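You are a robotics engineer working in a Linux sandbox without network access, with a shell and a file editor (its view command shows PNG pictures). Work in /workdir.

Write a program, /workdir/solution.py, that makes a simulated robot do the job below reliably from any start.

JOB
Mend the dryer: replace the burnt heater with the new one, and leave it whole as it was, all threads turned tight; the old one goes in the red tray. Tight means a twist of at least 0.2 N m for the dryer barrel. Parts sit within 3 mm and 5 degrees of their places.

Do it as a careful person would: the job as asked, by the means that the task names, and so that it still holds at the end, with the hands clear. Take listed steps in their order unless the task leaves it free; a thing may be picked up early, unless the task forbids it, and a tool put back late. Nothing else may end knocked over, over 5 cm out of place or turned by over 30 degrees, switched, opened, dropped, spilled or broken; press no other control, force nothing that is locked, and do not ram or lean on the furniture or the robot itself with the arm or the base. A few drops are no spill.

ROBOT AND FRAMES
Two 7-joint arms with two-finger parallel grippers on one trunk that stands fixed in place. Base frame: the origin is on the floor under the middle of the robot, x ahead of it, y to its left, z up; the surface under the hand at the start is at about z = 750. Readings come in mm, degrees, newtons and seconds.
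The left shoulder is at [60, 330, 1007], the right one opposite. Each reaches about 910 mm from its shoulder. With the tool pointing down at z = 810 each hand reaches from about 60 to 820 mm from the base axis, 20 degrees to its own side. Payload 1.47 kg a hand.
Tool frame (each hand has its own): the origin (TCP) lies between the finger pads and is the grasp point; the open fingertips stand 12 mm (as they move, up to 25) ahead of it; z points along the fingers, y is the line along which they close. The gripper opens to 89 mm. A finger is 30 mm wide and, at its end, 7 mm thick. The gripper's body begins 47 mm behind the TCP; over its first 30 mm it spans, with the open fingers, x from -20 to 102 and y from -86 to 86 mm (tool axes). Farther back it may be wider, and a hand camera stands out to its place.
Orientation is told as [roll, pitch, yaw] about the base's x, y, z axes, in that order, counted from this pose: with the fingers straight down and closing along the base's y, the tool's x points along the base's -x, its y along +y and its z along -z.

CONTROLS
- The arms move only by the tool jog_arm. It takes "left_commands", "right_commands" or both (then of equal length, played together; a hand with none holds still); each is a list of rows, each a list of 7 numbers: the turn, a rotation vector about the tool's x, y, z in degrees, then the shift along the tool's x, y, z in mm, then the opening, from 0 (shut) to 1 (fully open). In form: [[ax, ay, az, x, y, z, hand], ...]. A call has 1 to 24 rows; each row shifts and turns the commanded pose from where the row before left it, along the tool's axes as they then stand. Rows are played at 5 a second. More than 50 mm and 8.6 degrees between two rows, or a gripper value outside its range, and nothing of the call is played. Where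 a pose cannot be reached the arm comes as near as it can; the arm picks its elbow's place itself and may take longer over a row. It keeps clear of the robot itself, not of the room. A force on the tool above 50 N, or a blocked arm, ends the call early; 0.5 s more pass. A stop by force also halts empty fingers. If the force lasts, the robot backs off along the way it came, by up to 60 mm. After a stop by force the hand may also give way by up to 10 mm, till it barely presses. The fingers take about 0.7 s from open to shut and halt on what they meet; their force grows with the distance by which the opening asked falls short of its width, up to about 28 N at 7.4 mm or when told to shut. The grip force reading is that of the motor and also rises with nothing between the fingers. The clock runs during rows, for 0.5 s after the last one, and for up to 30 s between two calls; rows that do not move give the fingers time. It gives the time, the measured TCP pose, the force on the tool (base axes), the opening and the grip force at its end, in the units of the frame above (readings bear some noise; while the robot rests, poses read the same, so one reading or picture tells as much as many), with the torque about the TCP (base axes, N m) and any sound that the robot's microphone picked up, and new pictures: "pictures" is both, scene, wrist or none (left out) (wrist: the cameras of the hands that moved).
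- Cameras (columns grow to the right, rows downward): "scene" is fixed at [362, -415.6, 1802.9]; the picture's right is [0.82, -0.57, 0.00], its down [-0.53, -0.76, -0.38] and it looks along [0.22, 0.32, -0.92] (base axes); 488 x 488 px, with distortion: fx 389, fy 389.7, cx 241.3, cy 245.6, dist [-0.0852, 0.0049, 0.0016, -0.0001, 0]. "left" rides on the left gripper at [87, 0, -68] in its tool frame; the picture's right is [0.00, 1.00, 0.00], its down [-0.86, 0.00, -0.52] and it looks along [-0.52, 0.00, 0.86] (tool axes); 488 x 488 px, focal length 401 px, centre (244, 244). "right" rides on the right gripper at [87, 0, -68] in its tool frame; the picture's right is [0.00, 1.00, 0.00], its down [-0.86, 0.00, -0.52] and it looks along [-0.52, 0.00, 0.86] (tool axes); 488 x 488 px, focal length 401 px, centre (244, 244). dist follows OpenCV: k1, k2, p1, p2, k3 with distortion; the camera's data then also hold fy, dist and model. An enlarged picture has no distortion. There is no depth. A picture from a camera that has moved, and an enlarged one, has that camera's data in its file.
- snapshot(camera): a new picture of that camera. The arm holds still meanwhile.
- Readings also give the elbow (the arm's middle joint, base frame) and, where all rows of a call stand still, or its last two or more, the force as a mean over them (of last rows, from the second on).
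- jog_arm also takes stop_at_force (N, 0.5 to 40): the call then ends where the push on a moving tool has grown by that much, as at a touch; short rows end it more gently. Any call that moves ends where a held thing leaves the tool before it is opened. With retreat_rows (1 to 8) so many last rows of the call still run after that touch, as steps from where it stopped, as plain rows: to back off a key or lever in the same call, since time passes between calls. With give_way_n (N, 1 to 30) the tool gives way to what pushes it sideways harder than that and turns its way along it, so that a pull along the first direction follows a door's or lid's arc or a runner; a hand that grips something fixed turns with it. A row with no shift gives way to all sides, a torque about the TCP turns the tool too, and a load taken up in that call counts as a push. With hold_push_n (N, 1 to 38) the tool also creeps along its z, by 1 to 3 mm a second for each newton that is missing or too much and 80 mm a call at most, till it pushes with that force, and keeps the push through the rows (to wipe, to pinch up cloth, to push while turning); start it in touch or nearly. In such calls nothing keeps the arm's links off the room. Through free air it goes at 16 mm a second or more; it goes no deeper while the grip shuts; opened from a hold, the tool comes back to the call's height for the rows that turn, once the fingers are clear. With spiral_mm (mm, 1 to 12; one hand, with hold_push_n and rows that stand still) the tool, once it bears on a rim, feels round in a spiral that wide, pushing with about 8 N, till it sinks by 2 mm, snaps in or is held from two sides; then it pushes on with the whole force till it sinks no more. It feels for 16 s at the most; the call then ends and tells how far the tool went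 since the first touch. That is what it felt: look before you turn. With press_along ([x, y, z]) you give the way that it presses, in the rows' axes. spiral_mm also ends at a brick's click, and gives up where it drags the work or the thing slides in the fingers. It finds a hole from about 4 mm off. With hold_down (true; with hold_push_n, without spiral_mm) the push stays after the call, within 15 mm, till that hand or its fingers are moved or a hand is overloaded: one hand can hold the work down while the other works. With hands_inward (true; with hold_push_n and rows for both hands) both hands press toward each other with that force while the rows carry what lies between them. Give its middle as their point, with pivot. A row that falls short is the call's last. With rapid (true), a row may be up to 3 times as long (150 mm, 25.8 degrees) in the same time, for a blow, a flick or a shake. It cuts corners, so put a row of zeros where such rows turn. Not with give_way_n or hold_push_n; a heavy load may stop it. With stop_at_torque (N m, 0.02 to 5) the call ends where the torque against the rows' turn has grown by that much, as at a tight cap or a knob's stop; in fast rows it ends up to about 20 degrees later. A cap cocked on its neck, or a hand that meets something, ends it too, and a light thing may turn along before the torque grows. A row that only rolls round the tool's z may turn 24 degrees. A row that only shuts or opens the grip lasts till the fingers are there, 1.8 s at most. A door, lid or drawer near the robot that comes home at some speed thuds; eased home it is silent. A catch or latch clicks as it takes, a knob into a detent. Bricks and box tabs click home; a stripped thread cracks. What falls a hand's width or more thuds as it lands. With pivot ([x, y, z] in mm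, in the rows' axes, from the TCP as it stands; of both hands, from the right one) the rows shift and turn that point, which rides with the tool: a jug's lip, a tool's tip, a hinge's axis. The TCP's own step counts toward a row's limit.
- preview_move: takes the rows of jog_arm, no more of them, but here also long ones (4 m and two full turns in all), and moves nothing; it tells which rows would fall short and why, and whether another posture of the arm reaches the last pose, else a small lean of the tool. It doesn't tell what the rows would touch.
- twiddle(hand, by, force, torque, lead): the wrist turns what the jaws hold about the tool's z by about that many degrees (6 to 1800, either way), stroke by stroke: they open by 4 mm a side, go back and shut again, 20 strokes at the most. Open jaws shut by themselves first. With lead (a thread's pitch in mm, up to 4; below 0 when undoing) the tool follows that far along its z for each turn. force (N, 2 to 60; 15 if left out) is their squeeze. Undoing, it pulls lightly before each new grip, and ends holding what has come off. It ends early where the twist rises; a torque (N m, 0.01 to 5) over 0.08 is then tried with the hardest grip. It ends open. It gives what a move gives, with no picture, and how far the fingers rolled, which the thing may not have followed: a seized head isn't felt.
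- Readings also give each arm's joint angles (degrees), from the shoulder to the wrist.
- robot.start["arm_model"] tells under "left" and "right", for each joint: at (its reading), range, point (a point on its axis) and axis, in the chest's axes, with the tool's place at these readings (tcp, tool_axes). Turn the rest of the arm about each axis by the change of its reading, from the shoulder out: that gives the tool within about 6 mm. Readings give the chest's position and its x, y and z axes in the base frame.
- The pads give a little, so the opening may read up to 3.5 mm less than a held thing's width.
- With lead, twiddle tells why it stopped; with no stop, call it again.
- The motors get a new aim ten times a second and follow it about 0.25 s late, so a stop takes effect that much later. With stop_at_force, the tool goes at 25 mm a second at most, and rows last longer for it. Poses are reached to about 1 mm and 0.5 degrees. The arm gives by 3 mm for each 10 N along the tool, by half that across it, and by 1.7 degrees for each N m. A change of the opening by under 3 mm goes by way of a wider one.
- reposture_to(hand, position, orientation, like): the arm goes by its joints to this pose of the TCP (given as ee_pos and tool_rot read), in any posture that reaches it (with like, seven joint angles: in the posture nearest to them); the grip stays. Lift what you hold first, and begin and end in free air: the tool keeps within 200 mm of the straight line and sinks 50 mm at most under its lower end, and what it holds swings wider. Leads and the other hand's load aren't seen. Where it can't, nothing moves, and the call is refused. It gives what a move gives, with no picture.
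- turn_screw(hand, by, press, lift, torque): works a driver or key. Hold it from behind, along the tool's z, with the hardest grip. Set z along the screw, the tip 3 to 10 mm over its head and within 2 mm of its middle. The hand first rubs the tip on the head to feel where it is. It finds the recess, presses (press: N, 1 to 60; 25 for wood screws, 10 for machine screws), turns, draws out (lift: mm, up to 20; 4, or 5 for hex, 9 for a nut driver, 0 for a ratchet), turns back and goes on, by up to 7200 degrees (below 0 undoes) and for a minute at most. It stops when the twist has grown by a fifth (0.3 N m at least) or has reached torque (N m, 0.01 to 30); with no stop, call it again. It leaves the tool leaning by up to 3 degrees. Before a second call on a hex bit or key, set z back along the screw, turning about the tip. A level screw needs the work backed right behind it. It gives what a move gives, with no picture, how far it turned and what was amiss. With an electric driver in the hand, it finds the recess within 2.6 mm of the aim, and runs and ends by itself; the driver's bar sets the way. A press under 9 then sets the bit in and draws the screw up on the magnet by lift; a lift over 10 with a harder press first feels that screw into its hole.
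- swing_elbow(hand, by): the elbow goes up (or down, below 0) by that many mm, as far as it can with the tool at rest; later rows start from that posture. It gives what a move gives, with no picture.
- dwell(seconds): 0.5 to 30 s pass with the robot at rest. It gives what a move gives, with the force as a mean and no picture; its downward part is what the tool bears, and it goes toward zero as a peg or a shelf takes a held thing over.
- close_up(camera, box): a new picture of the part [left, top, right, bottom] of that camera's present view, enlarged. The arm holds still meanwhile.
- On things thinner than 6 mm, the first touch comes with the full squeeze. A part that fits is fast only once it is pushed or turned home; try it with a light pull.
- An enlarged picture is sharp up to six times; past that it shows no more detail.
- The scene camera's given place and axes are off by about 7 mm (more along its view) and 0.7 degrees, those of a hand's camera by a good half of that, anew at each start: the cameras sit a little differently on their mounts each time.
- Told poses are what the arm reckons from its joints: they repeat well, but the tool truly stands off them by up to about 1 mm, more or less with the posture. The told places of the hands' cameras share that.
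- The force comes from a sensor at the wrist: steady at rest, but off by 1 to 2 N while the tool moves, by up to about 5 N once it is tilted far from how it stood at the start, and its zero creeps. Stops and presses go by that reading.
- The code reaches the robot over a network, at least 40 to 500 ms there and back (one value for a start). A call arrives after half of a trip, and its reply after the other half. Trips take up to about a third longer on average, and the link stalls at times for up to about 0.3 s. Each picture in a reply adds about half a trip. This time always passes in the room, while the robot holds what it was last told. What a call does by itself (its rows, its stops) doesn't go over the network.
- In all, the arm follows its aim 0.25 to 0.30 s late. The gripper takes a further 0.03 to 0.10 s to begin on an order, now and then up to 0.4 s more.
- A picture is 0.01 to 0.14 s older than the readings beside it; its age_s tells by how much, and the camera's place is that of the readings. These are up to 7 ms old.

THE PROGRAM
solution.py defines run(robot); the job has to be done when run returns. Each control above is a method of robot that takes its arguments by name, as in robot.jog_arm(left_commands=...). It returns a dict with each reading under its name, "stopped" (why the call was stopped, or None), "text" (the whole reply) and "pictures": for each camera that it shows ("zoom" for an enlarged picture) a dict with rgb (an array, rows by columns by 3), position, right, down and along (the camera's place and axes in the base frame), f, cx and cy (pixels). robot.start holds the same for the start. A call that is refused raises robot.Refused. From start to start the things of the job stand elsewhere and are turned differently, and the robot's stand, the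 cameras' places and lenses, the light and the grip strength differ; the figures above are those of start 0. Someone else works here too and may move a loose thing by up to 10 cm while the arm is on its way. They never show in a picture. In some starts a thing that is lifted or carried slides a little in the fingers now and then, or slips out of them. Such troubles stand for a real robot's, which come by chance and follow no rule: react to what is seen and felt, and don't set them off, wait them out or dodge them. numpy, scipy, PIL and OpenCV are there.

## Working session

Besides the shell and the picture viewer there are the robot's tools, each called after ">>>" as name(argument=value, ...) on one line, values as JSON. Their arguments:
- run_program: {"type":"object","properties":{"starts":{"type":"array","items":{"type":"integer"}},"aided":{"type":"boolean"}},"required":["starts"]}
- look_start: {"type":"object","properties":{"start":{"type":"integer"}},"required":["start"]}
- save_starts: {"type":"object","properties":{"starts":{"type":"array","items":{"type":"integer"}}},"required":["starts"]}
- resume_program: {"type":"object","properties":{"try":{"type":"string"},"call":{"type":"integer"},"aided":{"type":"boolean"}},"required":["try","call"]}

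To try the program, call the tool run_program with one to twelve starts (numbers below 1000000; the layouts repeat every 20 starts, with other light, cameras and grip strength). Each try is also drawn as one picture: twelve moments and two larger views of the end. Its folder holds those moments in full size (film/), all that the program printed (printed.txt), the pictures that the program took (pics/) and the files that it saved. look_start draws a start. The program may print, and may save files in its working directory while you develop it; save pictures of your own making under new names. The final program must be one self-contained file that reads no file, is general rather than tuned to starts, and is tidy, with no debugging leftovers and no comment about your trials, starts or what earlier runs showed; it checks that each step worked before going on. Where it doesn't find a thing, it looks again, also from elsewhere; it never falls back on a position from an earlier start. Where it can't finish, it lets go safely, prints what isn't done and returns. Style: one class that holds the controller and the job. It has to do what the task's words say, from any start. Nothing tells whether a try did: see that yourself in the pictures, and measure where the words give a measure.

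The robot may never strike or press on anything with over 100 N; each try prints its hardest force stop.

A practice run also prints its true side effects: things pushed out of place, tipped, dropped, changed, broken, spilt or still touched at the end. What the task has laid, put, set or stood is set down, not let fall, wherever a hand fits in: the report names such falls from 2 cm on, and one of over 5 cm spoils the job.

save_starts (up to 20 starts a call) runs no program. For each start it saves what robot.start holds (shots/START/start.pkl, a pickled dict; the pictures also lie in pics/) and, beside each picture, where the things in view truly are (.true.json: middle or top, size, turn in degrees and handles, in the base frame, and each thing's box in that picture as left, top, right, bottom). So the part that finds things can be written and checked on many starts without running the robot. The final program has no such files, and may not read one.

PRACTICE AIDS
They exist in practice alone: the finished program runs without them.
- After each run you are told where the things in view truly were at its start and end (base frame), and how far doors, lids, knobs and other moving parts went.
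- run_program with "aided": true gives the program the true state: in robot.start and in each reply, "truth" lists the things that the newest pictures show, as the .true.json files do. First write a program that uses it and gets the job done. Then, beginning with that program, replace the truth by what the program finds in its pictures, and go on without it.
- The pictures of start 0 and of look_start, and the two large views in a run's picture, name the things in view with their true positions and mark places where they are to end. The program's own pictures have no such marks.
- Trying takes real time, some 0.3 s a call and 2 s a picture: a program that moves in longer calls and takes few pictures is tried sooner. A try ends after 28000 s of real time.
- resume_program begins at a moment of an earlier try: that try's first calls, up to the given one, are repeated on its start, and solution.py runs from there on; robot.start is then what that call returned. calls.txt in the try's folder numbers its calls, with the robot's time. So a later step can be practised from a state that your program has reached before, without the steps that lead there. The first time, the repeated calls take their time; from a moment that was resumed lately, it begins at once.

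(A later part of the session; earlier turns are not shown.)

```bash
cd /workdir/dev; cat vis.py
```

```text
import cv2
import numpy as np
from scipy.spatial.transform import Rotation
from types import SimpleNamespace

DESK, FAR = 750.0, 900.0
SIZE = 488
OPEN = 89.0
REACHES = (2.0, 1.5, 1.0, 0.6, 0.4, 0.3)


# ---------------------------------------------------------------- geometry

def pose(position=(0, 0, 0), turn=(0, 0, 0)):
    """4 x 4 pose from a position (mm) and a rotation vector (degrees)."""
    matrix = np.eye(4)
    matrix[:3, :3] = Rotation.from_rotvec(turn, degrees=True).as_matrix()
    matrix[:3, 3] = position
    return matrix


def upright(position, yaw=0.0):
    return pose(position, (0, 0, yaw))


def shifted(matrix, by):
    return pose(by) @ matrix


def apply(matrix, points):
    return np.asarray(points, float) @ matrix[:3, :3].T + matrix[:3, 3]


def turn_of(matrix):
    return Rotation.from_matrix(matrix[:3, :3]).as_rotvec(degrees=True)


def yaw_of(matrix):
    return np.degrees(np.arctan2(matrix[1, 0] - matrix[0, 1], matrix[0, 0] + matrix[1, 1]))


def tilt_of(matrix):
    return np.degrees(np.arccos(np.clip(matrix[2, 2], -1, 1)))


def wrap(angle, period):
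    return (angle + period / 2) % period - period / 2


def apart(first, second):
    """Level distance between two poses."""
    return np.linalg.norm(first[:2, 3] - second[:2, 3])


def unit(vectors):
    return vectors / np.maximum(np.linalg.norm(vectors, axis=-1, keepdims=True), 1e-9)


def polar(radius, degrees, z):
    angle = np.radians(degrees)
    return np.stack(np.broadcast_arrays(radius * np.cos(angle), radius * np.sin(angle), z), -1)


# ------------------------------------------------------------------ vision

def make_shape(name, profile=(), rings=(), edges=(), ridges=(), period=None, bare=(), key=None, **facts):
    """A thing as the cameras see it; z runs up its axis from its foot.

    profile: (r, z) of its outside as a solid of revolution; rings: (r, z) of
    circular edges; edges: straight edges; ridges: thin bright lines; period:
    the turn after which it looks the same (None if round); bare: profile
    segments that hide things but have no clean outline; key: the shape of its
    top, which looks much the same when it leans.
    """
    return SimpleNamespace(name=name, profile=np.array(profile, float).reshape(-1, 2), rings=rings,
                           edges=edges, ridges=ridges, period=period, bare=bare, key=key,
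                           radius=max([r for r, _ in [*profile, *rings]], default=90.0),
                           height=max([z for _, z in [*profile, *rings]] + [end[2] for _, end in [*edges, *ridges]]),
                           **facts)


def hull(shape, where, margin=0.0):
    """Points on the two rims of a cylinder round a shape."""
    rims = [polar(shape.radius + margin, np.arange(0, 360, 20), z) for z in (-margin / 2, shape.height + margin / 2)]
    return apply(where, np.concatenate(rims))


def middle_of(shape, where):
    return apply(where, (0, 0, shape.height / 2))


def lying(shape):
    """The pose of a part that lies on its side on the desk."""
    shoulder = shape.profile[shape.profile[:, 1] > shape.height / 2, 0].max()
    return pose((0, 0, DESK + shape.radius), (0, 90 + np.degrees((shape.radius - shoulder) / shape.height), 0))


def lies(where):
    return tilt_of(where) > 45


def told_camera(picture):
    axes = np.column_stack([picture["right"], picture["down"], picture["along"]])
    return pose(picture["position"], turn_of(axes))


def make_view(picture, mount, hand, opening):
    """A hand camera's picture with all that is needed to project into it."""
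    told = told_camera(picture)
    rgb = cv2.GaussianBlur(np.asarray(picture["rgb"], np.float32), (0, 0), 1.0)
    rgb *= 110.0 / max(np.percentile(rgb, 80), 20.0)
    return SimpleNamespace(rgb=rgb, told=told, camera=told @ mount, hand=hand, opening=opening, blockers=[],
                           f=picture["f"], centre=np.array([picture["cx"], picture["cy"]]) - 0.5)


def project(view, points, camera=None):
    """Pixels and depths of base-frame points."""
    camera = view.camera if camera is None else camera
    local = (points - camera[:3, 3]) @ camera[:3, :3]
    depth = np.maximum(local[..., 2], 1.0)
    return view.centre + view.f * local[..., :2] / depth[..., None], depth


def onto_plane(view, pixels, z):
    """Where the rays through these pixels meet the level plane at height z."""
    flat = (np.asarray(pixels, float) - view.centre) / view.f
    rays = np.concatenate([flat, np.ones_like(flat[..., :1])], -1) @ view.camera[:3, :3].T
    return view.camera[:3, 3] + rays * ((z - view.camera[2, 3]) / rays[..., 2:])


def inside_solid(shape, points):
    if not len(shape.profile):
        return np.zeros(points.shape[:-1], bool)
    radius = np.interp(points[..., 2], shape.profile[:, 1], shape.profile[:, 0], left=0, right=0)
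    return np.hypot(points[..., 0], points[..., 1]) < radius - 0.1


def in_sight(view, points):
    """Which points lie in the picture and not behind the fingers or a blocker."""
    pixels, depth = project(view, points)
    seen = (depth > 20) & np.all((pixels > 4) & (pixels < SIZE - 5), -1)
    eye = view.camera[:3, 3]
    reach = np.minimum(np.linalg.norm(points - eye, axis=1), 220.0)[:, None] * np.linspace(0.3, 1, 40)
    rays = eye + unit(points - eye)[:, None] * reach[..., None]
    for shape, where in view.blockers:
        seen &= ~inside_solid(shape, apply(np.linalg.inv(where), rays) * [0.97, 0.97, 1]).any(1)
    local = apply(np.linalg.inv(view.hand), rays)
    side = np.abs(local[..., 1]) - view.opening / 2
    tips = 14 + 13 * np.sqrt(max(0.0, 1 - (view.opening / OPEN) ** 2))
    finger = (np.abs(local[..., 0]) < 17) & (side > -0.5) & (side < 30) & (local[..., 2] > -tips)
    return seen & ~finger.any(1)


def outline(view, shape, where, spacing):
    """Visible points of a shape's edges.

    Gives their places and tangents in the shape's frame, which of them are
    ridges, and the share of the outline that nothing else hides.
    """
    eye = apply(np.linalg.inv(where), view.camera[:3, 3])
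    lines = [(a, b, False) for a, b in shape.edges] + [(a, b, True) for a, b in shape.ridges]
    for index, ((r0, z0), (r1, z1)) in enumerate(zip(shape.profile, shape.profile[1:])):
        if z1 - z0 > 2 and index not in shape.bare:
            cosine = (r0 + (r1 - r0) * (eye[2] - z0) / (z1 - z0)) / max(np.hypot(*eye[:2]), 1e-6)
            for side in (-1, 1) if abs(cosine) < 1 else ():
                angle = np.degrees(np.arctan2(eye[1], eye[0]) + side * np.arccos(cosine))
                lines.append((polar(r0, angle, z0), polar(r1, angle, z1), False))
    points, tangents, ridge = [], [], []
    for start, end, flag in lines:
        span = np.subtract(end, start)
        count = max(1, round(np.linalg.norm(span) / spacing))
        points.append(start + span * (np.arange(count)[:, None] + 0.5) / count)
        tangents.append(np.tile(unit(span), (count, 1)))
        ridge += [flag] * count
    for radius, z in shape.rings:
        angles = np.linspace(0, 360, round(2 * np.pi * radius / spacing), endpoint=False)
        points.append(polar(radius, angles, z))
        tangents.append(polar(1.0, angles + 90, 0.0))
        ridge += [False] * len(angles)
    points, tangents, ridge = np.concatenate(points), np.concatenate(tangents), np.array(ridge)
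    rays = points[:, None] + unit(eye - points)[:, None] * np.geomspace(1.0, 130.0, 24)[:, None]
    facing = ~inside_solid(shape, rays).any(1)
    seen = facing & in_sight(view, apply(where, points))
    return points[seen], tangents[seen], ridge[seen], seen.sum() / max(facing.sum(), 1)


def image_lines(view, where, points, tangents):
    """Pixels, unit normals and pixels per mm of outline points."""
    pixels, depth = project(view, apply(where, points))
    along = unit(project(view, apply(where, points + 0.1 * tangents))[0] - pixels)
    return pixels, along[:, ::-1] * [1, -1], view.f / depth


def sample(image, pixels):
    grid = np.asarray(pixels, np.float32)
    return cv2.remap(image, grid[..., 0], grid[..., 1], cv2.INTER_LINEAR, borderMode=cv2.BORDER_REPLICATE)


def find_edges(view, pixels, normals, ridge, scale, reach):
    """For each point, the offset (px) along its normal of the likeliest edge, and that edge's strength."""
    sigma = np.maximum(reach * scale, 1.2)[:, None]
    half = int(min(2.5 * sigma.max(), 60)) + 6
    steps = np.arange(-half, half + 1, dtype=float)
    strip = pixels[:, None] + normals[:, None] * steps[:, None]
    sideways = (normals[:, ::-1] * [1, -1])[:, None] * 1.5
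    colour = sum(sample(view.rgb, strip + k * sideways) for k in (-1, 0, 1)) / 3
    response = np.linalg.norm(np.gradient(colour, axis=1), axis=2)
    if ridge.any():
        blue = colour[ridge, :, 2]
        width = max(0.5 * np.median(scale), 0.7)
        blue = cv2.GaussianBlur(blue, (2 * int(3 * width) + 1, 1), width)
        response[ridge] = np.maximum(-np.gradient(np.gradient(blue, axis=1), axis=1), 0) * 3 * width
    before, middle, after = response[:, :-2], response[:, 1:-1], response[:, 2:]
    strength = middle ** 2 / (middle ** 2 + 3.0 ** 2) * ((middle >= before) & (middle > after))
    merit = strength * middle ** 0.3 * np.exp(-0.5 * (steps[1:-1] / sigma) ** 2)
    best = np.arange(len(pixels)), merit.argmax(1)
    bend = np.minimum(before[best] - 2 * middle[best] + after[best], -1e-6)
    return steps[1:-1][best[1]] + np.clip(0.5 * (before[best] - after[best]) / bend, -1, 1), strength[best]


def moved(where, change, pivot=0.0):
    """The pose shifted by change[:3] and turned by change[3:] (base axes) about a point on its axis."""
    point = apply(where, (0, 0, pivot))
    return pose(point + change[:3], change[3:]) @ pose(-point) @ where


def fit(views, shape, where, freedom, reaches=REACHES, visible=0.8, mount=None):
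    """Draw a shape's pose onto the edges in the views.

    freedom: how far each of x, y, z (mm) and the turns about them (degrees) may
    be off. With a mount, the camera's seat on the hand is fitted as well.
    Returns shape, pose, support (share of the outline that lies on edges) and mount.
    """
    spread = np.concatenate([freedom, [3, 3, 3, 0.4, 0.4, 0.4] if mount is not None else np.zeros(6)])
    free = np.flatnonzero(spread)
    state = np.zeros(12)

    def camera(view, values):
        return view.camera if mount is None else view.told @ mount @ pose(values[6:9], values[9:])

    for reach in reaches:
        now, matches, shares = moved(where, state[:6]), [], []
        for view in views:
            seen = SimpleNamespace(**{**vars(view), "camera": camera(view, state)})
            points, tangents, ridge, share = outline(seen, shape, now, 1.5)
            shares.append(share)
            if len(points):
                pixels, normals, scale = image_lines(seen, now, points, tangents)
                offset, strength = find_edges(seen, pixels, normals, ridge, scale, reach)
                matches.append((view, points, pixels + normals * offset[:, None], normals, scale, strength))
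        if sum(len(match[1]) for match in matches) < 20:
            return SimpleNamespace(shape=shape, pose=where, support=0.0, mount=mount)

        def misses(values):
            at = moved(where, values[:6])
            return np.concatenate([((project(view, apply(at, points), camera(view, values))[0] - edge) * normals).sum(1) / scale
                                   for view, points, edge, normals, scale, _ in matches])

        strength = np.concatenate([match[5] for match in matches])
        pixel = 1 / np.concatenate([match[4] for match in matches])
        for _ in range(3):
            miss = misses(state)
            slope = np.column_stack([(misses(state + 0.01 * np.eye(12)[k]) - miss) / 0.01 for k in free])
            weight = 6.0 * strength / (1 + (miss / np.maximum(0.7 * reach, 0.5 * pixel)) ** 2) ** 2
            prior = 1 / spread[free] ** 2
            state[free] -= np.linalg.solve(slope.T @ (slope * weight[:, None]) + np.diag(prior),
                                           slope.T @ (weight * miss) + prior * state[free])
    support = np.mean(strength * (np.abs(misses(state)) < np.maximum(0.4, pixel))) * min(1.0, np.mean(shares) / visible)
    return SimpleNamespace(shape=shape, pose=moved(where, state[:6]), support=float(support),
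                           mount=None if mount is None else mount @ pose(state[6:9], state[9:]))


def direction_field(view, blur):
    """Edge directions as doubled-angle vectors; their length nears 1 on any clear edge."""
    gx, gy = (cv2.Sobel(view.rgb, cv2.CV_32F, *order) / 8 for order in ((1, 0), (0, 1)))
    xx, yy, xy = (cv2.GaussianBlur(product.sum(2), (0, 0), 0.8) for product in (gx * gx, gy * gy, gx * gy))
    field = np.dstack([xx - yy, 2 * xy]) / (xx + yy + 4.0 ** 2)[..., None]
    return cv2.GaussianBlur(field, (0, 0), blur)


def edge_scores(view, field, shape, where, poses, spacing=3.0):
    """How well each of the poses, all near `where`, lays the shape's outline on edges."""
    points, tangents = outline(view, shape, where, spacing)[:2]
    if len(points) < 20:
        return np.zeros(len(poses))
    normals = image_lines(view, where, points, tangents)[1]
    doubled = np.column_stack([normals[:, 0] ** 2 - normals[:, 1] ** 2, 2 * normals[:, 0] * normals[:, 1]])
    pixels = project(view, np.einsum("kij,nj->kni", poses[:, :3, :3], points) + poses[:, None, :3, 3])[0]
    return (sample(field, pixels) * doubled).sum((1, 2)) / np.sqrt(len(points)) * np.sqrt(spacing)


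def sweep(view, shape, around, span, count, turns=(0.0,), grain=1.2):
    """The likeliest poses of a shape moved level by up to `span` mm from `around` and turned by `turns`."""
    scale = view.f / max(project(view, middle_of(shape, around))[1], 100.0)
    step = max(grain / scale, grain / 1.5)
    field = direction_field(view, 0.65 * step * scale)
    blocks = int(np.ceil(span / (12 * step)))
    width = 2.0 * span / blocks
    ticks = np.arange(-width / 2, width / 2, step)
    grid = np.stack(np.meshgrid(ticks, ticks, [0.0]), -1).reshape(-1, 3)
    found = []
    for i, j in np.ndindex(blocks, blocks):
        block = shifted(around, [(i + 0.5) * width - span, (j + 0.5) * width - span, 0])
        pixel = project(view, middle_of(shape, block))[0]
        for turn in turns if blocks == 1 or np.all(np.abs(pixel - SIZE / 2) < 0.55 * SIZE) else ():
            where = moved(block, np.array([0, 0, 0, 0, 0, turn]), shape.height / 2)
            poses = np.repeat(where[None], len(grid), 0)
            poses[:, :3, 3] += grid
            scores = edge_scores(view, field, shape, where, poses)
            found.append((scores.max(), poses[scores.argmax()]))
    best = []
    for _, where in sorted(found, key=lambda item: -item[0]):
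        if len(best) < count and all(np.abs(where - other).max() > 3 * step for other in best):
            best.append(where)
    return best


def best_of(view, shape, poses, count=1):
    """Of these poses, those whose outline lies best on edges."""
    scale = view.f / max(project(view, poses[0][:3, 3])[1], 100.0)
    field = direction_field(view, max(0.7 * scale, 0.8))
    return sorted(poses, key=lambda where: -edge_scores(view, field, shape, where, where[None])[0])[:count]


def steps_of(period, step):
    return np.arange(0, period, step) - period / 2 if period else (0.0,)


def likeliest(fits):
    return max(fits, key=lambda found: found.support, default=SimpleNamespace(pose=np.eye(4), support=0.0))


def best_fit(view, shape, starts, freedom, reaches=REACHES, visible=0.8):
    return likeliest(fit([view], shape, where, freedom, reaches, visible) for where in starts)


def best_spin(view, shape, where):
    """The pose, turned about its own axis to where the shape fits best."""
    return best_of(view, shape, [where @ upright((0, 0, 0), turn) for turn in steps_of(shape.period, 4)])[0]


def find_standing(view, shape, guess, span):
    """Fit a shape that stands upright within `span` mm of the guess."""
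    around = upright(guess[:3, 3], yaw_of(guess))
    if shape.period == 180:
        starts = [best_spin(view, shape, where) for where in sweep(view, shape.key, around, span, 3)]
    else:
        starts = sweep(view, shape.key if shape.ridges else shape, around, span, 3, steps_of(shape.period, 6))
    return best_fit(view, shape, starts, [3, 3, 2, 0, 0, 4 if shape.period else 0])


def find_leaning(view, shape, guess, span):
    """Fit a part that stands near the guess, perhaps with one side on something."""
    key, spin = shape.key, 4 if shape.period else 0
    around = upright(apply(guess, (0, 0, shape.height)) - (0, 0, shape.height), yaw_of(guess))
    tops = sweep(view, key, around, span, 3, steps_of(key.period, 6))
    top = best_fit(view, key, tops, [3, 3, 3, 0, 0, spin if key.period else 0], (1.0, 0.6, 0.4))
    if not top.support:
        return top
    top = top.pose if key.period else best_spin(view, shape, top.pose)
    ray = unit(apply(top, (0, 0, shape.height)) - view.camera[:3, 3])
    leans = [(a, b) for a in range(-21, 22, 3) for b in range(-21, 22, 3) if np.hypot(a, b) < 22]
    poses = [moved(top, np.array([*(ray * depth), a, b, 0]), shape.height) for a, b in leans for depth in (-4, 0, 4)]
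    starts = best_of(view, shape, poses, 5) + [shifted(top, ray * depth) for depth in (-4, 0, 4)]
    freedom, reaches = [3, 3, 4, 5, 5, spin], (1.5, 1.0, 1.0, 0.6, 0.4, 0.3)
    found = best_fit(view, shape, starts + sweep(view, shape, guess, span, 2), freedom, reaches)
    return likeliest([found, fit([view], shape, best_spin(view, shape, found.pose), freedom, reaches)])


def find_lying(view, shape, guess, span):
    """Fit a part that lies on its side near the guess, with either end foremost."""
    starts = []
    for spin in steps_of(shape.period, 15):
        for end in (0, 180):
            starts += sweep(view, shape, guess @ upright((0, 0, 0), spin), span, 2, end + np.arange(-12, 13, 6))
    return best_fit(view, shape, best_of(view, shape, starts, 5) if starts else [], [3, 3, 3, 4, 4, 5])


def find_near(view, shape, guess, span, loose):
    """Fit a shape near the guess; a loose part may lean, or stand on something low."""
    if lies(guess):
        return find_lying(view, shape, guess, span)
    found = find_standing(view, shape, guess, span)
    if loose and (found.support < 0.75 or shape.ridges):
        leaning = find_leaning(view, shape, guess, span)
        if leaning.support > found.support + 0.03:
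            return leaning
    return found


def find_held(view, shape, guess):
    """Fit a part in the fingers, where it may have slid along them or swung about the pads."""
    shape = SLEEVE if shape is SHIELD else shape
    scale = view.f / project(view, guess[:3, 3])[1]
    field = direction_field(view, max(0.7 * scale, 0.8))
    in_hand, found = np.linalg.inv(view.hand) @ guess, []
    for swing in range(-15, 16, 3):
        for slide in range(-18, 48, 6):
            around = view.hand @ pose((0, 0, -slide)) @ pose(turn=(0, swing, 0)) @ in_hand
            offsets = np.stack(np.meshgrid(np.arange(-5, 5.1), [-1, 0, 1], np.arange(-3, 3.0)), -1).reshape(-1, 3)
            poses = np.repeat(around[None], len(offsets), 0)
            poses[:, :3, 3] += offsets @ view.hand[:3, :3].T
            scores = edge_scores(view, field, shape, around, poses)
            found.append((scores.max(), poses[scores.argmax()]))
    starts = [where for _, where in sorted(found, key=lambda item: -item[0])[:3]]
    if shape.period == 60:
        starts += [best_spin(view, shape, where) for where in (guess, starts[0])]
    freedom, reaches = [3, 3, 3, 3, 3, 3 if shape.period == 60 else 0], (1.0, 0.8, 0.6, 0.4, 0.3)
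    kept, slid = (best_fit(view, shape, poses, freedom, reaches, 0.3) for poses in ([guess], starts))
    return slid if slid.support > kept.support + 0.06 else kept


def likeness(view, shape):
    """How much each pixel looks like the orange shield, or like a heater's copper or burnt coils."""
    red, green, blue = np.moveaxis(view.rgb, 2, 0)
    orange = np.minimum(red - green, 3 * (green - blue) - (red - green) / 2) / (red + green + blue + 30)
    orange = np.maximum(orange - np.median(orange), 0)
    if shape.name == SHIELD.name:
        return orange ** 2
    light = np.log(view.rgb.max(2) + 10)
    busy = np.linalg.norm(direction_field(view, 0.5), axis=2)
    return busy * (orange if shape is HEATER else np.maximum(np.median(light) - light, 0))


def coloured_spots(view, shape, count):
    """Positions over the desk of the spots that have most of a part's colour."""
    scale = view.f / (view.camera[2, 3] - DESK) * 0.85
    fine, coarse = (cv2.GaussianBlur(likeness(view, shape), (0, 0), blur * scale) for blur in (10, 30))
    merit, spots = fine - coarse, []
    for _ in range(20):
        pixel = cv2.minMaxLoc(merit)[3]
        cv2.circle(merit, pixel, int(45 * scale), -1.0, -1)
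        spot = onto_plane(view, pixel, DESK + 22)
        if spot[0] < FAR and in_sight(view, spot + polar(12, np.arange(0, 360, 90), 0)).all():
            spots.append(spot)
    return spots[:count]


def find_tray(view):
    """Fit the tray to the red patches that are most nearly of its size."""
    redness = view.rgb @ [1, -2, 1] / (view.rgb.sum(2) + 30)
    mask = cv2.morphologyEx((redness > 0.16).astype(np.uint8), cv2.MORPH_OPEN, np.ones((3, 3)))
    patches = []
    for contour in cv2.findContours(mask, cv2.RETR_EXTERNAL, cv2.CHAIN_APPROX_NONE)[0]:
        corners = onto_plane(view, contour[:, 0], DESK + 22)[:, :2].astype(np.float32)
        centre, (length, width), angle = cv2.minAreaRect(corners)
        if length < width:
            length, width, angle = width, length, angle + 90
        if width > 50:
            patches.append((abs(length - 142) + abs(width - 114), upright([*centre, DESK], angle)))
    starts = [where for _, where in sorted(patches, key=lambda item: item[0])[:2]]
    return best_fit(view, TRAY, starts, [5, 5, 0, 0, 0, 5], (5, 4, 3, 2, 1, 0.6))


def rough_poses(view, shape, attitude):
    """The likeliest places of a part in a wide view, given its height and whether it stands or lies."""
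    def placed(point):
        return shifted(attitude, (point - middle_of(shape, attitude)) * [1, 1, 0])

    turns = np.arange(0, 360, 10) if lies(attitude) else (0,)
    if shape is BARREL or shape is GRILLE:
        centre = onto_plane(view, view.centre + (0, -40), attitude[2, 3])
        return sweep(view, shape, placed(centre), 320, 5, turns, 2.2)
    places = [placed(spot) for spot in coloured_spots(view, shape, 3)]
    return [where for place in places for where in sweep(view, shape, place, 24, 2, turns)] if lies(attitude) else places


def flange_is_down(view, seat):
    """Whether the burnt heater's dark flange lies on the light neck of the dryer."""
    toward = view.camera[:3, 3] - seat
    angles = np.degrees(np.arctan2(toward[1], toward[0])) + np.arange(-30, 31, 5)
    flange, neck = (sample(view.rgb, project(view, seat + polar(r, angles, z))[0][None]).mean()
                    for r, z in ((23.5, 2.5), (24.5, -5)))
    return flange < 0.42 * neck


def clutter(view, spots, radius):
    """For each desk spot, the share of the disc round it that is not plain, visible desk."""
    light = np.log(view.rgb + 5)
    change = light - np.median(light[SIZE // 8:SIZE * 5 // 8].reshape(-1, 3), 0)
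    tint = np.ptp(change, axis=2)
    foreign = (tint > 0.35) | (np.abs(change.mean(2)) > 0.7) | (np.linalg.norm(direction_field(view, 1.0), axis=2) > 0.45)
    disc = np.concatenate([polar(r, np.linspace(0, 360, int(r), endpoint=False), 0) for r in np.arange(4, radius, 4)])
    shares = []
    for spot in spots:
        points = spot + disc
        seen = in_sight(view, points[::7]).all()
        shares.append(sample(foreign.astype(np.float32), project(view, points)[0][None]).mean() if seen else 1.0)
    return np.array(shares)


def closed(corners):
    return list(zip(corners, np.roll(corners, -1, 0)))


def rim(half_length, half_width, z, corner=15):
    """The straight sides of a rectangle with round corners."""
    return ([((corner - half_length, s * half_width, z), (half_length - corner, s * half_width, z)) for s in (-1, 1)]
            + [((s * half_length, corner - half_width, z), (s * half_length, half_width - corner, z)) for s in (-1, 1)])


def bars(z):
    return [((4.6 * bar + side, -9, z), (4.6 * bar + side, 9, z)) for bar in range(-2, 3) for side in (-1.07, 1.07)]


def top_rings(*rings):
    return make_shape("top", rings=rings)


# A part's facts: the height of its foot on the dryer, how far above its foot it is held, and its width there.
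BARREL = make_shape("barrel", [(28.6, 0), (28.6, 82), (27.7, 82.01), (27.7, 95.5), (21.05, 116)],
                    rings=[(28.55, 0), (28.55, 82.2), (21.05, 116), (17.9, 116)],
                    key=top_rings((21.05, 116), (17.9, 116)), seat=DESK + 54, hold=76, width=57)
# The heat shield with the grille on it, without it, as it shows in the fingers, and the grille alone.
SHIELD = make_shape("heat shield", [(23.6, 0), (23.6, 54.6), (23.4, 54.61), (23.4, 64.7)],
                    rings=[(23.6, 0), (23.5, 54.6), (23.4, 64.7), (17, 64.7)], edges=bars(65), period=180,
                    key=top_rings((23.4, 64.7), (17, 64.7)), seat=DESK + 67, hold=32, width=47)
TUBE = make_shape("heat shield", [(23.6, 0), (23.6, 54.8)], rings=[(23.6, 0), (23.6, 54.8), (20.6, 54.8)],
                  key=top_rings((23.6, 54.8), (20.6, 54.8)), seat=DESK + 67, hold=32, width=47)
SLEEVE = make_shape("heat shield", SHIELD.profile, rings=[(23.6, 0), (23.5, 54.6)], bare=(2,))
GRILLE = make_shape("grille", [(20.2, 0), (20.2, 5.8), (23.4, 5.81), (23.4, 15.9)],
                    rings=[(23.4, 5.8), (23.4, 15.9), (17, 15.9)], edges=bars(16.2), period=180, bare=(0,),
                    key=top_rings((23.4, 15.9), (17, 15.9)), seat=DESK + 116, hold=30, width=47)
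STAR = [(polar(3, a, 48), polar(18.5, a, 48)) for a in range(0, 360, 60)]
FINS = [(polar(19, a, 12), polar(19, a, 47)) for a in range(0, 360, 60)]
HEATER = make_shape("new heater", [(23.5, 0), (23.5, 3), (19.8, 3.01), (19.8, 10), (18, 10.01), (18, 47.9)],
                    rings=[(23.5, 0), (23.5, 3), (19.8, 3), (19.8, 10)], ridges=STAR + FINS, period=60, bare=(2, 4),
                    key=make_shape("top", ridges=STAR, period=60), seat=DESK + 64, hold=37, width=38)
BURNT = make_shape("burnt heater", HEATER.profile, rings=[(23.5, 0)], edges=STAR + FINS, period=60, bare=(2, 4),
                   key=make_shape("top", edges=STAR, period=60), seat=DESK + 64, hold=37, width=38)
BODY = make_shape("dryer body", [(33, -45), (33, -17), (24.5, -10), (24.5, -0.01), (9, 0), (9, 12), (7, 14)],
                  rings=[(9, 12), (7, 14)], period=36, bare=(0, 1, 2, 5), seat=DESK + 64,
                  edges=[edge for a in range(0, 360, 36)
                         for edge in closed(polar(16, a, 0) + polar(3.6, np.arange(0, 360, 30), 0))])
TRAY = make_shape("red tray", edges=rim(70, 55, 30) + rim(67, 52, 30), period=180)
JIG = make_shape("jig", edges=closed([(-60, -60, 8), (150, -60, 8), (150, 60, 8), (-60, 60, 8)]), period=360)
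```

```bash
cd /workdir/dev; cat hook.py build.sh lg.sh sm.py; ls ../runs | tail -30
```

```text
# ======== development logging (not part of the final program)
import sys as _sys, pickle as _pk, traceback as _tb, functools as _ft, time as _time, os as _os, inspect as _insp
_L=open('log.txt','w'); _S=SimpleNamespace(depth=0,n=0,truth={},job=None,view=None,stack=[],fired=0)
try: _START=int(_os.getcwd().split('start')[-1])
except Exception: _START=-1
np.set_printoptions(precision=1,suppress=True,linewidth=200)
def _log(*a): print(' '*_S.depth+' '.join(str(x) for x in a),file=_L,flush=True)
def _f(x):
    if isinstance(x,np.ndarray) and x.shape==(4,4): return '<%s %s>'%(' '.join('%.1f'%v for v in x[:3,3]),' '.join('%.1f'%v for v in [*turn_of(x@upright((0,0,0),-yaw_of(x)))[:2],yaw_of(x)]))
    if isinstance(x,SimpleNamespace):
        if hasattr(x,'support'): return '%s %s sup %.2f'%(_f(getattr(x,'shape',None)),_f(x.pose),x.support)
        if hasattr(x,'sure'): return '%s %s'%(_f(x.shape),_f(x.pose))
        return 'tube' if x is TUBE else 'sleeve' if x is SLEEVE else getattr(x,'name','view')
    if isinstance(x,float): return '%.2f'%x
    if isinstance(x,list): return '[%d]'%len(x)
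    if isinstance(x,tuple): return '('+' '.join(_f(v) for v in x)+')'
    return str(x)[:60].replace('\n','')
# faults: start = 900000 + 1000*code + n ; code -> (part, step on the stack, method on the stack, nth jog in it)
_FAULTS={1:('barrel','take_off','carry_over',1),2:('heat shield','take_off','carry_over',1),3:('burnt heater','discard_burnt_heater','carry_over',1),
 4:('new heater','install','carry_over',1),5:('heat shield','install','carry_over',1),6:('barrel','install','carry_over',1)}
_FAULT=_FAULTS.get((_START-900000)//1000) if _START>=900000 else None
class _R:
    def __init__(s,r): s._r=r; s.start=r.start; s.Refused=r.Refused; s.calls=0; s.k=0
    def __getattr__(s,n):
        fn=getattr(s._r,n)
        def call(**kw):
            if n=='jog_arm':
                h='left' if 'left_commands' in kw else 'right'; held=_S.job.held[h]
                if _FAULT and not _S.fired and held and held.name==_FAULT[0] and _FAULT[1] in _S.stack and _FAULT[2] in _S.stack:
                    s.k+=1
                    if s.k==_FAULT[3]:
                        _S.fired=1; rows=[list(r) for r in kw[h+'_commands']]; m=int((len(rows)-2)*((_START%1000)//100)/10)
                        rows=rows[:m]+[r[:6]+[(held.width+12)/OPEN] for r in rows[m:m+3]]+rows[m+3:]
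                        rows=(rows+[[0]*7]*5)[:24]; kw={**kw,h+'_commands':rows}; _log('#### FAULT at row',m)
            o=fn(**kw); s.calls+=1
            tr=o.get('truth')
            if tr and n in('close_up','snapshot'): _S.truth={t['name']:t for t in (tr['things'] if isinstance(tr,dict) else tr) if 'centre' in t}
            if n=='jog_arm':
                ex=[l[:140] for l in o['text'].split('\n') if not l.startswith(('left_','right_','chest','clock','truth','stopped in row')) and 'allow a turn' not in l and l.strip()]
                _log('.%d t%.0f %s n%d'%(s.calls,o['clock'],h[0],len(kw[h+'_commands'])),*o[h+'_ee_pos'],'|',*o[h+'_tool_rot'],'F',*o[h+'_force'],'M',*o[h+'_moment'],'w',o[h+'_gripper_width'],'J7',round(o[h+'_joint angles'][6]),'STOP '+o['stopped'][:90] if o['stopped'] else '',ex or '')
            if n=='reposture_to':
                h=kw['hand']; _log('.%d t%.0f %s swing'%(s.calls,o['clock'],h[0]),*o[h+'_ee_pos'],'|',*o[h+'_tool_rot'],'J',*o[h+'_joint angles'],'STOP '+o['stopped'][:90] if o['stopped'] else '')
            return o
        return call
_NAMES={'barrel':('dryer barrel',45),'heat shield':('heat shield',27.5),'new heater':('new heater',24),'burnt heater':('burnt heater',24),'grille':('front grille',8)}
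def _wrapv(name):
    fn=globals()[name]
    def w(view,shape,*a,**k):
        _S.depth+=100; t0=_time.process_time()
        try: r=fn(view,shape,*a,**k)
        finally: _S.depth-=100
        e=''
        if _S.depth>=100: return r
        if shape.name in _NAMES and _NAMES[shape.name][0] in _S.truth:
            t=_S.truth[_NAMES[shape.name][0]]; e='err %s ttilt %s tyaw %s'%(apply(r.pose,(0,0,_NAMES[shape.name][1]))-t['centre'],t['tilt'],t['yaw'])
        _log('~',name,'v%d'%getattr(view,'n',-1),_f(r),e,'%.1fs'%(_time.process_time()-t0))
        _pk.dump((getattr(view,'n',-1),name,_f(shape),r.pose,r.support,a),_FITS); _FITS.flush()
        return r
    globals()[name]=w
_FITS=open('fits.pkl','wb'); _VIEWS=open('views.pkl','wb')
for _n in('find_standing','find_held','find_near'):
    if _n in globals(): _wrapv(_n)
_mv=make_view
def make_view(picture,mount,hand,opening):
    v=_mv(picture,mount,hand,opening); _S.n+=1; v.n=_S.n
    _pk.dump((_S.n,{**picture,'rgb':cv2.imencode('.png',picture['rgb'])[1]},mount,hand,opening,_S.truth),_VIEWS); _VIEWS.flush()
    return v
_rp=rough_poses
def rough_poses(view,shape,attitude):
    t0=_time.process_time(); r=_rp(view,shape,attitude); _log('~ rough v%d'%view.n,_f(shape),'lying' if lies(attitude) else 'standing',*[np.round(middle_of(shape,x)[:2]) for x in r],'%.1fs'%(_time.process_time()-t0)); return r
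def _wrap(name):
    fn=getattr(DryerMender,name)
    @_ft.wraps(fn)
    def w(self,*a,**k):
        _S.job=self
        _log('>',name,*map(_f,a),'call',self.robot.calls); _S.depth+=1; _S.stack.append(name)
        try: r=fn(self,*a,**k)
        except Exception as e: _S.depth-=1; _S.stack.pop(); _log('!',name,repr(e)); raise
        _S.depth-=1; _S.stack.pop()
        if name=='calibrate': _log('<',name,_f(self.mount[a[0]]),self.axis)
        elif r is not None and name not in('check_grasp','make_out','inspect'): _log('<',name,_f(r))
        if name=='check_grasp': _log('< grasp',_f(self.grasp[a[0]]))
        return r
    setattr(DryerMender,name,w)
for _n in('survey','find_dryer','take_off','discard_burnt_heater','fit_new_heater','bed_down','withdraw','install','tighten','unscrew','fit_on','feel_ledge','put_aside','set_down','carry_over','shed_burnt_heater','stand_up','pick','close_on','free_spot','check_grasp','calibrate','locate_tray','locate','inspect','note_fallen'):
    if hasattr(DryerMender,_n): _wrap(_n)
def run(robot):
    t=_time.process_time(); _log(_os.getcwd(),'fault',_FAULT)
    try: DryerMender(_R(robot)).run()
    except Exception: _log(_tb.format_exc()); print('CRASH',_tb.format_exc()[-600:])
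    _log('cpu',_time.process_time()-t)
#!/bin/bash
cd /workdir/dev; cat vis.py job.py "$@" > ../solution.py; python -c "import ast;ast.parse(open('/workdir/solution.py').read())"; python -m pyflakes ../solution.py 2>/dev/null | head
#!/bin/bash
# lg.sh run pattern nlines : log from the first match on, without jogs
awk -v p="$2" '$0~p{f=1} f' /workdir/runs/$1/log.txt | grep -v "^ *\.[0-9]\|> check_grasp\|> inspect\|> carry\|> close_on\|> pick\|> locate\|> feel_ledge" | cut -c1-150 | head -${3:-30}
"""summary of a run's logs: troubles, slides, fit supports"""
import sys,glob,re
for d in sorted(glob.glob(f'/workdir/runs/{sys.argv[1]}_start*'),key=lambda s:int(s.split('start')[1])):
    L=open(d+'/log.txt').read().split('\n'); out=[]; last=None; step=''; minsup={}
    for l in L:
        s=l.strip()
        if l.startswith('> '): step=' '.join(s.split()[1:2]+s.split()[3:-2])
        if s.startswith('> close_on'): last=None
        m=re.match(r'< grasp <(\S+) (\S+) (\S+) (\S+) (\S+)',s)
        if m:
            z=float(m[3])
            if last is not None and abs(z-last)>2.5: out.append(f'slide {last-z:.0f} [{step}]')
            last=z
        if s.startswith('####'): out.append('FAULT')
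        if l.startswith('! '): out.append(f'[{step}] '+s.split('(',1)[1][:60])
        if s.startswith('> feel_ledge'): out.append('ledge')
        if s.startswith(('> stand_up','> put_aside')): out.append(s.split()[1])
        if 'STOP' in s and 'grew by' not in s and 'grown by' not in s and 'changed by' not in s: out.append('STOP:'+s.split('STOP')[1][:70])
        m=re.match(r'~ find_held \S+ (.*) <.*sup (\S+)',s)
        if m: minsup[m[1][:4]]=min(minsup.get(m[1][:4],1),float(m[2]))
    t=[l for l in L if l.strip().startswith('.')][-1].split()[1]
    print(d.split('/')[-1],t,' '.join(f'{k}{v:.2f}' for k,v in minsup.items()),'|','; '.join(out))
020_start66
020_start67
020_start68
020_start901801
020_start906509
020_start907510
021_start69
021_start70
021_start71
021_start72
021_start73
021_start74
021_start75
021_start76
021_start77
021_start78
021_start79
021_start80
022_start901500
022_start901805
022_start902306
022_start902711
022_start903416
022_start903717
022_start904218
022_start904619
022_start905303
022_start905708
022_start906214
022_start906607
```

```bash
cd /workdir/dev; sed -n 270,326p job.py; python sm.py 022
```

```text
    def overviews(self, hand, centre):
        """Wide views from high over the desk: of a spot, then of what lies around it."""
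        for x, y in ((0, 0), (-110, 0), (60, 170), (60, -170), (-110, 170), (-110, -170), (0, 330), (0, -330)):
            place = (max(centre[0] + x - 90, 280), centre[1] + y - SIDE[hand] * 35, HIGH)
            viewpoint = self.within_reach(hand, self.work_pose(hand, place))
            if SIDE[hand] * viewpoint[1, 3] > -160:
                self.travel(hand, viewpoint)
                if not self.held[hand] and self.opening[hand] < OPEN:
                    self.set_fingers(hand, OPEN)
                yield self.look(hand)

    def make_out(self, hand, shape, guesses, span, loose):
        """The best fit of a part, in any of its forms, near one of the guesses."""
        view = self.look(hand, np.concatenate([hull(shape, guess, span + 5) for guess in guesses]))
        forms = (SHIELD, TUBE) if shape.name == SHIELD.name else (shape,)
        return likeliest(find_near(view, form, guess, span, loose) for form in forms for guess in guesses)

    def inspect(self, hand, shape, guess, loose):
        """Measure a part from close above, from several sides if need be; None if it is not near the guess."""
        fits = []
        for winding in (0, 40, 120, 200):
            place = [*middle_of(shape, guess)[:2], hull(shape, guess)[:, 2].max() + 45]
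            viewpoint = self.within_reach(hand, self.work_pose(hand, place, WORK_WINDING + winding))
            while self.clearance(viewpoint, shape, OPEN) < 12:
                viewpoint = self.within_reach(hand, shifted(viewpoint, (0, 0, 10)))
            self.travel(hand, viewpoint)
            found = self.make_out(hand, shape, [guess], 16, loose)
            if found.support < 0.45 and not fits:
                return None
            misses = np.linalg.norm([middle_of(shape, where) for where in [guess] + [other.pose for other in fits]]
                                    - middle_of(shape, found.pose), axis=1)
            if (found.support > 0.68 and misses[0] < 8) or (found.support > 0.55 and (misses[1:] < 2.5).any()):
                return found
            fits.append(found)
            guess = likeliest(fits).pose
        return None

    def sightings(self, hand, shape, centre):
        """Look round from high up for a part: on the dryer, standing on the desk, or lying there."""
        others = [middle_of(thing.shape, thing.pose) for name, thing in self.things.items() if name != shape.name]
        for wide in self.overviews(hand, centre):
            below = max(hull(thing.shape, thing.pose)[:, 2].max() for name, thing in self.things.items()
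                        if name != shape.name and self.on_dryer(thing.pose))
            perches = [upright([*self.axis, z]) for z in np.arange(shape.seat, below + 6, 6)]
            fits = [self.make_out(hand, shape, perches, 24, False)] if in_sight(wide, hull(shape, perches[0])).all() else []
            for attitude in (upright((0, 0, DESK + 3)), lying(shape)):
                if likeliest(fits).support < 0.7:
                    fits += [self.make_out(hand, shape, [where], 30, True) for where in rough_poses(wide, shape, attitude)
                             if np.linalg.norm(others - middle_of(shape, where), axis=1).min() > 25]
            yield from sorted((found for found in fits if found.support > 0.55), key=lambda found: -found.support)[:2]

    def locate(self, hand, shape):
        """Measure a part where it was last seen; if it is not there, look for it."""
        known = self.things[shape.name]
        found = self.inspect(hand, known.shape, known.pose, not self.seated(known, 3.0)) if known.sure else None
        if found is None:
            inspected = (self.inspect(hand, rough.shape, rough.pose, True)
022_start901500 t737 barr0.73 slee0.86 burn0.73 new 0.85 | FAULT; [take_off barrel] 'the barrel left the fingers'); stand_up; ledge; ledge; ledge; ledge; ledge; ledge
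022_start901805 t205 barr0.78 | FAULT; [take_off barrel] 'the barrel left the fingers'); stand_up; [take_off barrel] 'there is no room for the fingers round the barrel')
022_start902306 t2959 barr0.85 slee0.93 burn0.74 new 0.80 tube0.83 | FAULT; [take_off heat shield] 'the heat shield left the fingers'); [install heat shield] 'the right arm fell short of its goal'); [install heat shield] 'the right arm fell short of its goal')
022_start902711 t598 barr0.85 slee0.83 burn0.83 new 0.76 | FAULT; [take_off heat shield] 'the heat shield left the fingers')
022_start903416 t846 barr0.87 slee0.84 burn0.88 | FAULT; [discard_burnt_heater] 'the burnt heater left the fingers'); [discard_burnt_heater] 'the right arm fell short of its goal'); [discard_burnt_heater] 'the burnt heater is nowhere to be seen')
022_start903717 t571 barr0.79 slee0.90 burn0.90 new 0.74 | FAULT; [discard_burnt_heater] 'the burnt heater left the fingers'); ledge; ledge; ledge; ledge; ledge
022_start904218 t596 barr0.84 slee0.86 burn0.83 new 0.83 | FAULT; [fit_new_heater] 'the new heater left the fingers'); [fit_new_heater] 'the new heater is nowhere to be seen')
022_start904619 t410 barr0.88 slee0.91 burn0.84 new 0.84 | FAULT; [fit_new_heater] 'the new heater left the fingers'); stand_up; [fit_new_heater] "a place is out of the left arm's reach")
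022_start905303 t641 barr0.85 slee0.71 burn0.73 new 0.75 | [take_off heat shield] 'the heat shield found no footing'); put_aside; FAULT; [install heat shield] 'the heat shield left the fingers'); stand_up; [install heat shield] 'there is no room for the fingers round the heat shield')
022_start905708 t554 barr0.83 slee0.84 burn0.82 new 0.75 | FAULT; [install heat shield] 'the heat shield left the fingers'); stand_up; [install heat shield] 'there is no room for the fingers round the heat shield')
022_start906214 t601 barr0.81 slee0.94 burn0.88 new 0.78 | FAULT; [install barrel] 'the barrel left the fingers')
022_start906607 t978 barr0.85 slee0.86 burn0.84 new 0.78 | [discard_burnt_heater] 'the burnt heater found no footing'); put_aside; [discard_burnt_heater] 'the burnt heater found no footing'); put_aside; ledge; FAULT; [install barrel] 'the barrel left the fingers'); [install barrel] 'the barrel is nowhere to be seen')
```

```bash
cd /workdir/dev; grep -n "found no footing" ../runs/022_start905303/log.txt ../runs/022_start906607/log.txt | head; awk '/> take_off right heat shield/{f=1} f' ../runs/022_start905303/log.txt | cut -c1-190 | awk '/> set_down/{g=1} g' | head -50
```

```text
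../runs/022_start905303/log.txt:138: ! set_down LookupError('the heat shield found no footing')
../runs/022_start905303/log.txt:139:! take_off LookupError('the heat shield found no footing')
../runs/022_start906607/log.txt:174: ! set_down LookupError('the burnt heater found no footing')
../runs/022_start906607/log.txt:175:! discard_burnt_heater LookupError('the burnt heater found no footing')
../runs/022_start906607/log.txt:221: ! set_down LookupError('the burnt heater found no footing')
../runs/022_start906607/log.txt:222:! discard_burnt_heater LookupError('the burnt heater found no footing')
 > set_down right [ 479.7 -434.8  750. ] call 81
  > carry_over right [72] call 81
   .82 t176 r n24 476.5 -433.3 847.2 | -0.9 -4.7 -30.1 F -0.5 -0.2 0.1 M 0.03 -0.07 0.01 w 47.2 J7 -160  
   .83 t177 r n1 476.4 -433.2 847.2 | -0.9 -4.7 -30.1 F -0.2 0.1 -0.1 M -0.02 -0.03 0.01 w 47.2 J7 -160  
   > check_grasp right call 83
    ~ find_held v19 sleeve <481.4 -435.7 810.7 -0.0 0.3 -90.1> sup 0.74 err [ 4.6 -1.7 -5.8] ttilt 5 tyaw -90.0 0.4s
   < grasp <2.7 1.4 -37.0 0.8 5.0 -60.0>
  < carry_over <479.7 -434.8 750.0 -0.0 -0.0 -90.0>
  .85 t181 r n12 474.2 -432.9 800.9 | -0.6 -4.9 -30.1 F -0.1 -0.1 -0.4 M 0.01 -0.03 0.0 w 47.2 J7 -168  
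  .86 t184 r n11 473.7 -432.8 782.6 | -0.6 -4.9 -29.7 F -0.4 0.1 0.4 M -0.01 -0.04 0.01 w 47.2 J7 -172 STOP stopped in row 11 (right hand): the force on the tool changed by as much as was as
  > check_grasp right call 87
   ~ find_held v20 sleeve <479.2 -435.1 745.2 0.5 0.2 -89.7> sup 0.71 err [ 5.3 -2.3 -6.3] ttilt 5 tyaw -89.0 0.4s
  < grasp <3.1 1.6 -37.5 1.0 5.3 -60.1>
 ! set_down LookupError('the heat shield found no footing')
! take_off LookupError('the heat shield found no footing')
> put_aside right call 88
 > free_spot right heat shield call 88
  .89 t192 r n21 404.3 -247.9 1084.4 | 0.0 -0.1 -30.1 F -0.3 -0.2 -0.1 M 0.02 -0.04 -0.01 w 47.2 J7 -130  
 < free_spot [ 479.7 -434.8  750. ]
 .91 t197 r n17 479.2 -435.4 850.3 | 0.0 -0.1 -30.1 F -0.1 0.0 -0.4 M 0.0 -0.01 0.0 w 47.2 J7 -167  
 .92 t202 r n24 480.1 -435.6 802.5 | 0.0 -0.1 -30.1 F -0.1 0.0 -0.2 M -0.01 -0.03 0.01 w 47.2 J7 -174  
 .93 t206 r n14 480.4 -436.0 780.7 | 0.0 -0.1 -30.1 F -0.8 -0.1 0.3 M -0.01 -0.1 0.01 w 47.2 J7 -176 STOP stopped in row 13 (right hand): the force on the tool changed by as much as was aske
 > bed_down right 750.00 call 94
  .95 t209 r n3 480.5 -436.0 780.8 | 0.0 -0.1 -30.1 F -0.5 0.0 0.1 M 0.0 -0.08 0.02 w 65.1 J7 -176  
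  .96 t211 r n6 480.1 -435.2 860.2 | 0.0 -0.1 -30.1 F -0.4 0.2 -0.1 M -0.03 -0.08 0.01 w 65.1 J7 -166  
.97 t214 r n10 479.8 -435.0 1085.0 | 0.0 -0.1 -30.1 F -0.5 0.1 -0.2 M -0.04 -0.08 0.01 w 65.1 J7 -159  
.98 t215 r swing 399.7 -420.1 1085.6 | 0.0 -0.2 -30.1 J 36.4 -33.4 -37.1 120.5 -19.6 87.2 -144.9 
> take_off right heat shield call 98
 > locate right heat shield call 98
  > inspect right heat shield <480.5 -436.0 750.0 0.0 0.0 -30.1> True call 98
   .99 t219 r n15 480.4 -435.4 859.0 | -0.1 0.1 -30.0 F 0.0 -0.3 0.1 M 0.04 -0.02 0.01 w 65.1 J7 -168  
   ~ find_near v22 heat shield <480.2 -435.8 749.4 0.0 0.0 -90.0> sup 0.82 err [-0.8  0.2 -0.1] ttilt 0 tyaw -90.0 0.1s
   ~ find_near v22 tube <480.3 -435.7 749.5 0.0 0.0 -30.1> sup 0.62 err [-0.7  0.3  0. ] ttilt 0 tyaw -90.0 0.8s
 < locate heat shield <480.2 -435.8 749.4 0.0 0.0 -90.0> sup 0.82
> discard_burnt_heater right call 100
 > locate_tray right [ 649.7 -310.7] call 100
  .101 t225 r n17 559.9 -275.4 1085.8 | -0.1 0.1 -30.0 F -0.4 -0.1 -0.1 M 0.0 -0.07 0.0 w 65.1 J7 -148  
  .102 t226 r n2 559.8 -275.5 1085.7 | -0.1 0.1 -30.0 F -0.1 0.0 -0.1 M -0.01 -0.03 0.01 w 88.9 J7 -148  
 > locate right burnt heater call 103
  > inspect right burnt heater <579.7 -34.8 814.0 0.0 0.0 -90.5> False call 103
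   .104 t231 r n15 579.8 -33.6 907.5 | 0.2 -0.1 -30.0 F -0.6 -0.3 0.1 M 0.03 -0.08 0.01 w 88.9 J7 -134  
   ~ find_near v24 burnt heater <579.2 -34.6 814.5 0.0 0.0 -91.6> sup 0.73 err [-0.8  0.4  0.5] ttilt 0 tyaw -90.0 0.3s
 < locate burnt heater <579.2 -34.6 814.5 0.0 0.0 -91.6> sup 0.73
 > pick right burnt heater <579.2 -34.6 814.5 0.0 0.0 -91.6> sup 0.73 call 105
  > close_on right burnt heater <579.2 -34.6 814.5 0.0 0.0 -91.6> sup 0.73 [6] call 105
   .106 t234 r n8 579.4 -35.0 893.9 | 0.1 0.0 -1.4 F -0.1 -0.1 -0.2 M 0.02 -0.01 0.01 w 88.9 J7 -161  
   .107 t236 r n2 579.5 -35.0 894.1 | 0.1 0.0 -1.4 F -0.1 -0.3 -0.2 M 0.05 -0.03 0.01 w 61.9 J7 -161  
   .108 t238 r n10 579.5 -35.1 853.5 | 0.1 0.0 -1.4 F -0.4 -0.1 0.2 M 0.0 -0.07 0.0 w 61.9 J7 -162  
   .109 t240 r n3 579.2 -34.0 851.9 | 0.1 0.0 -1.9 F -0.4 -0.2 -0.1 M 0.01 -0.07 0.01 w 61.9 J7 -162  
   .110 t241 r n3 579.5 -34.9 851.8 | -0.3 -0.2 -1.4 F -0.3 0.1 0.1 M -0.03 -0.04 0.01 w 61.9 J7 -162  
```

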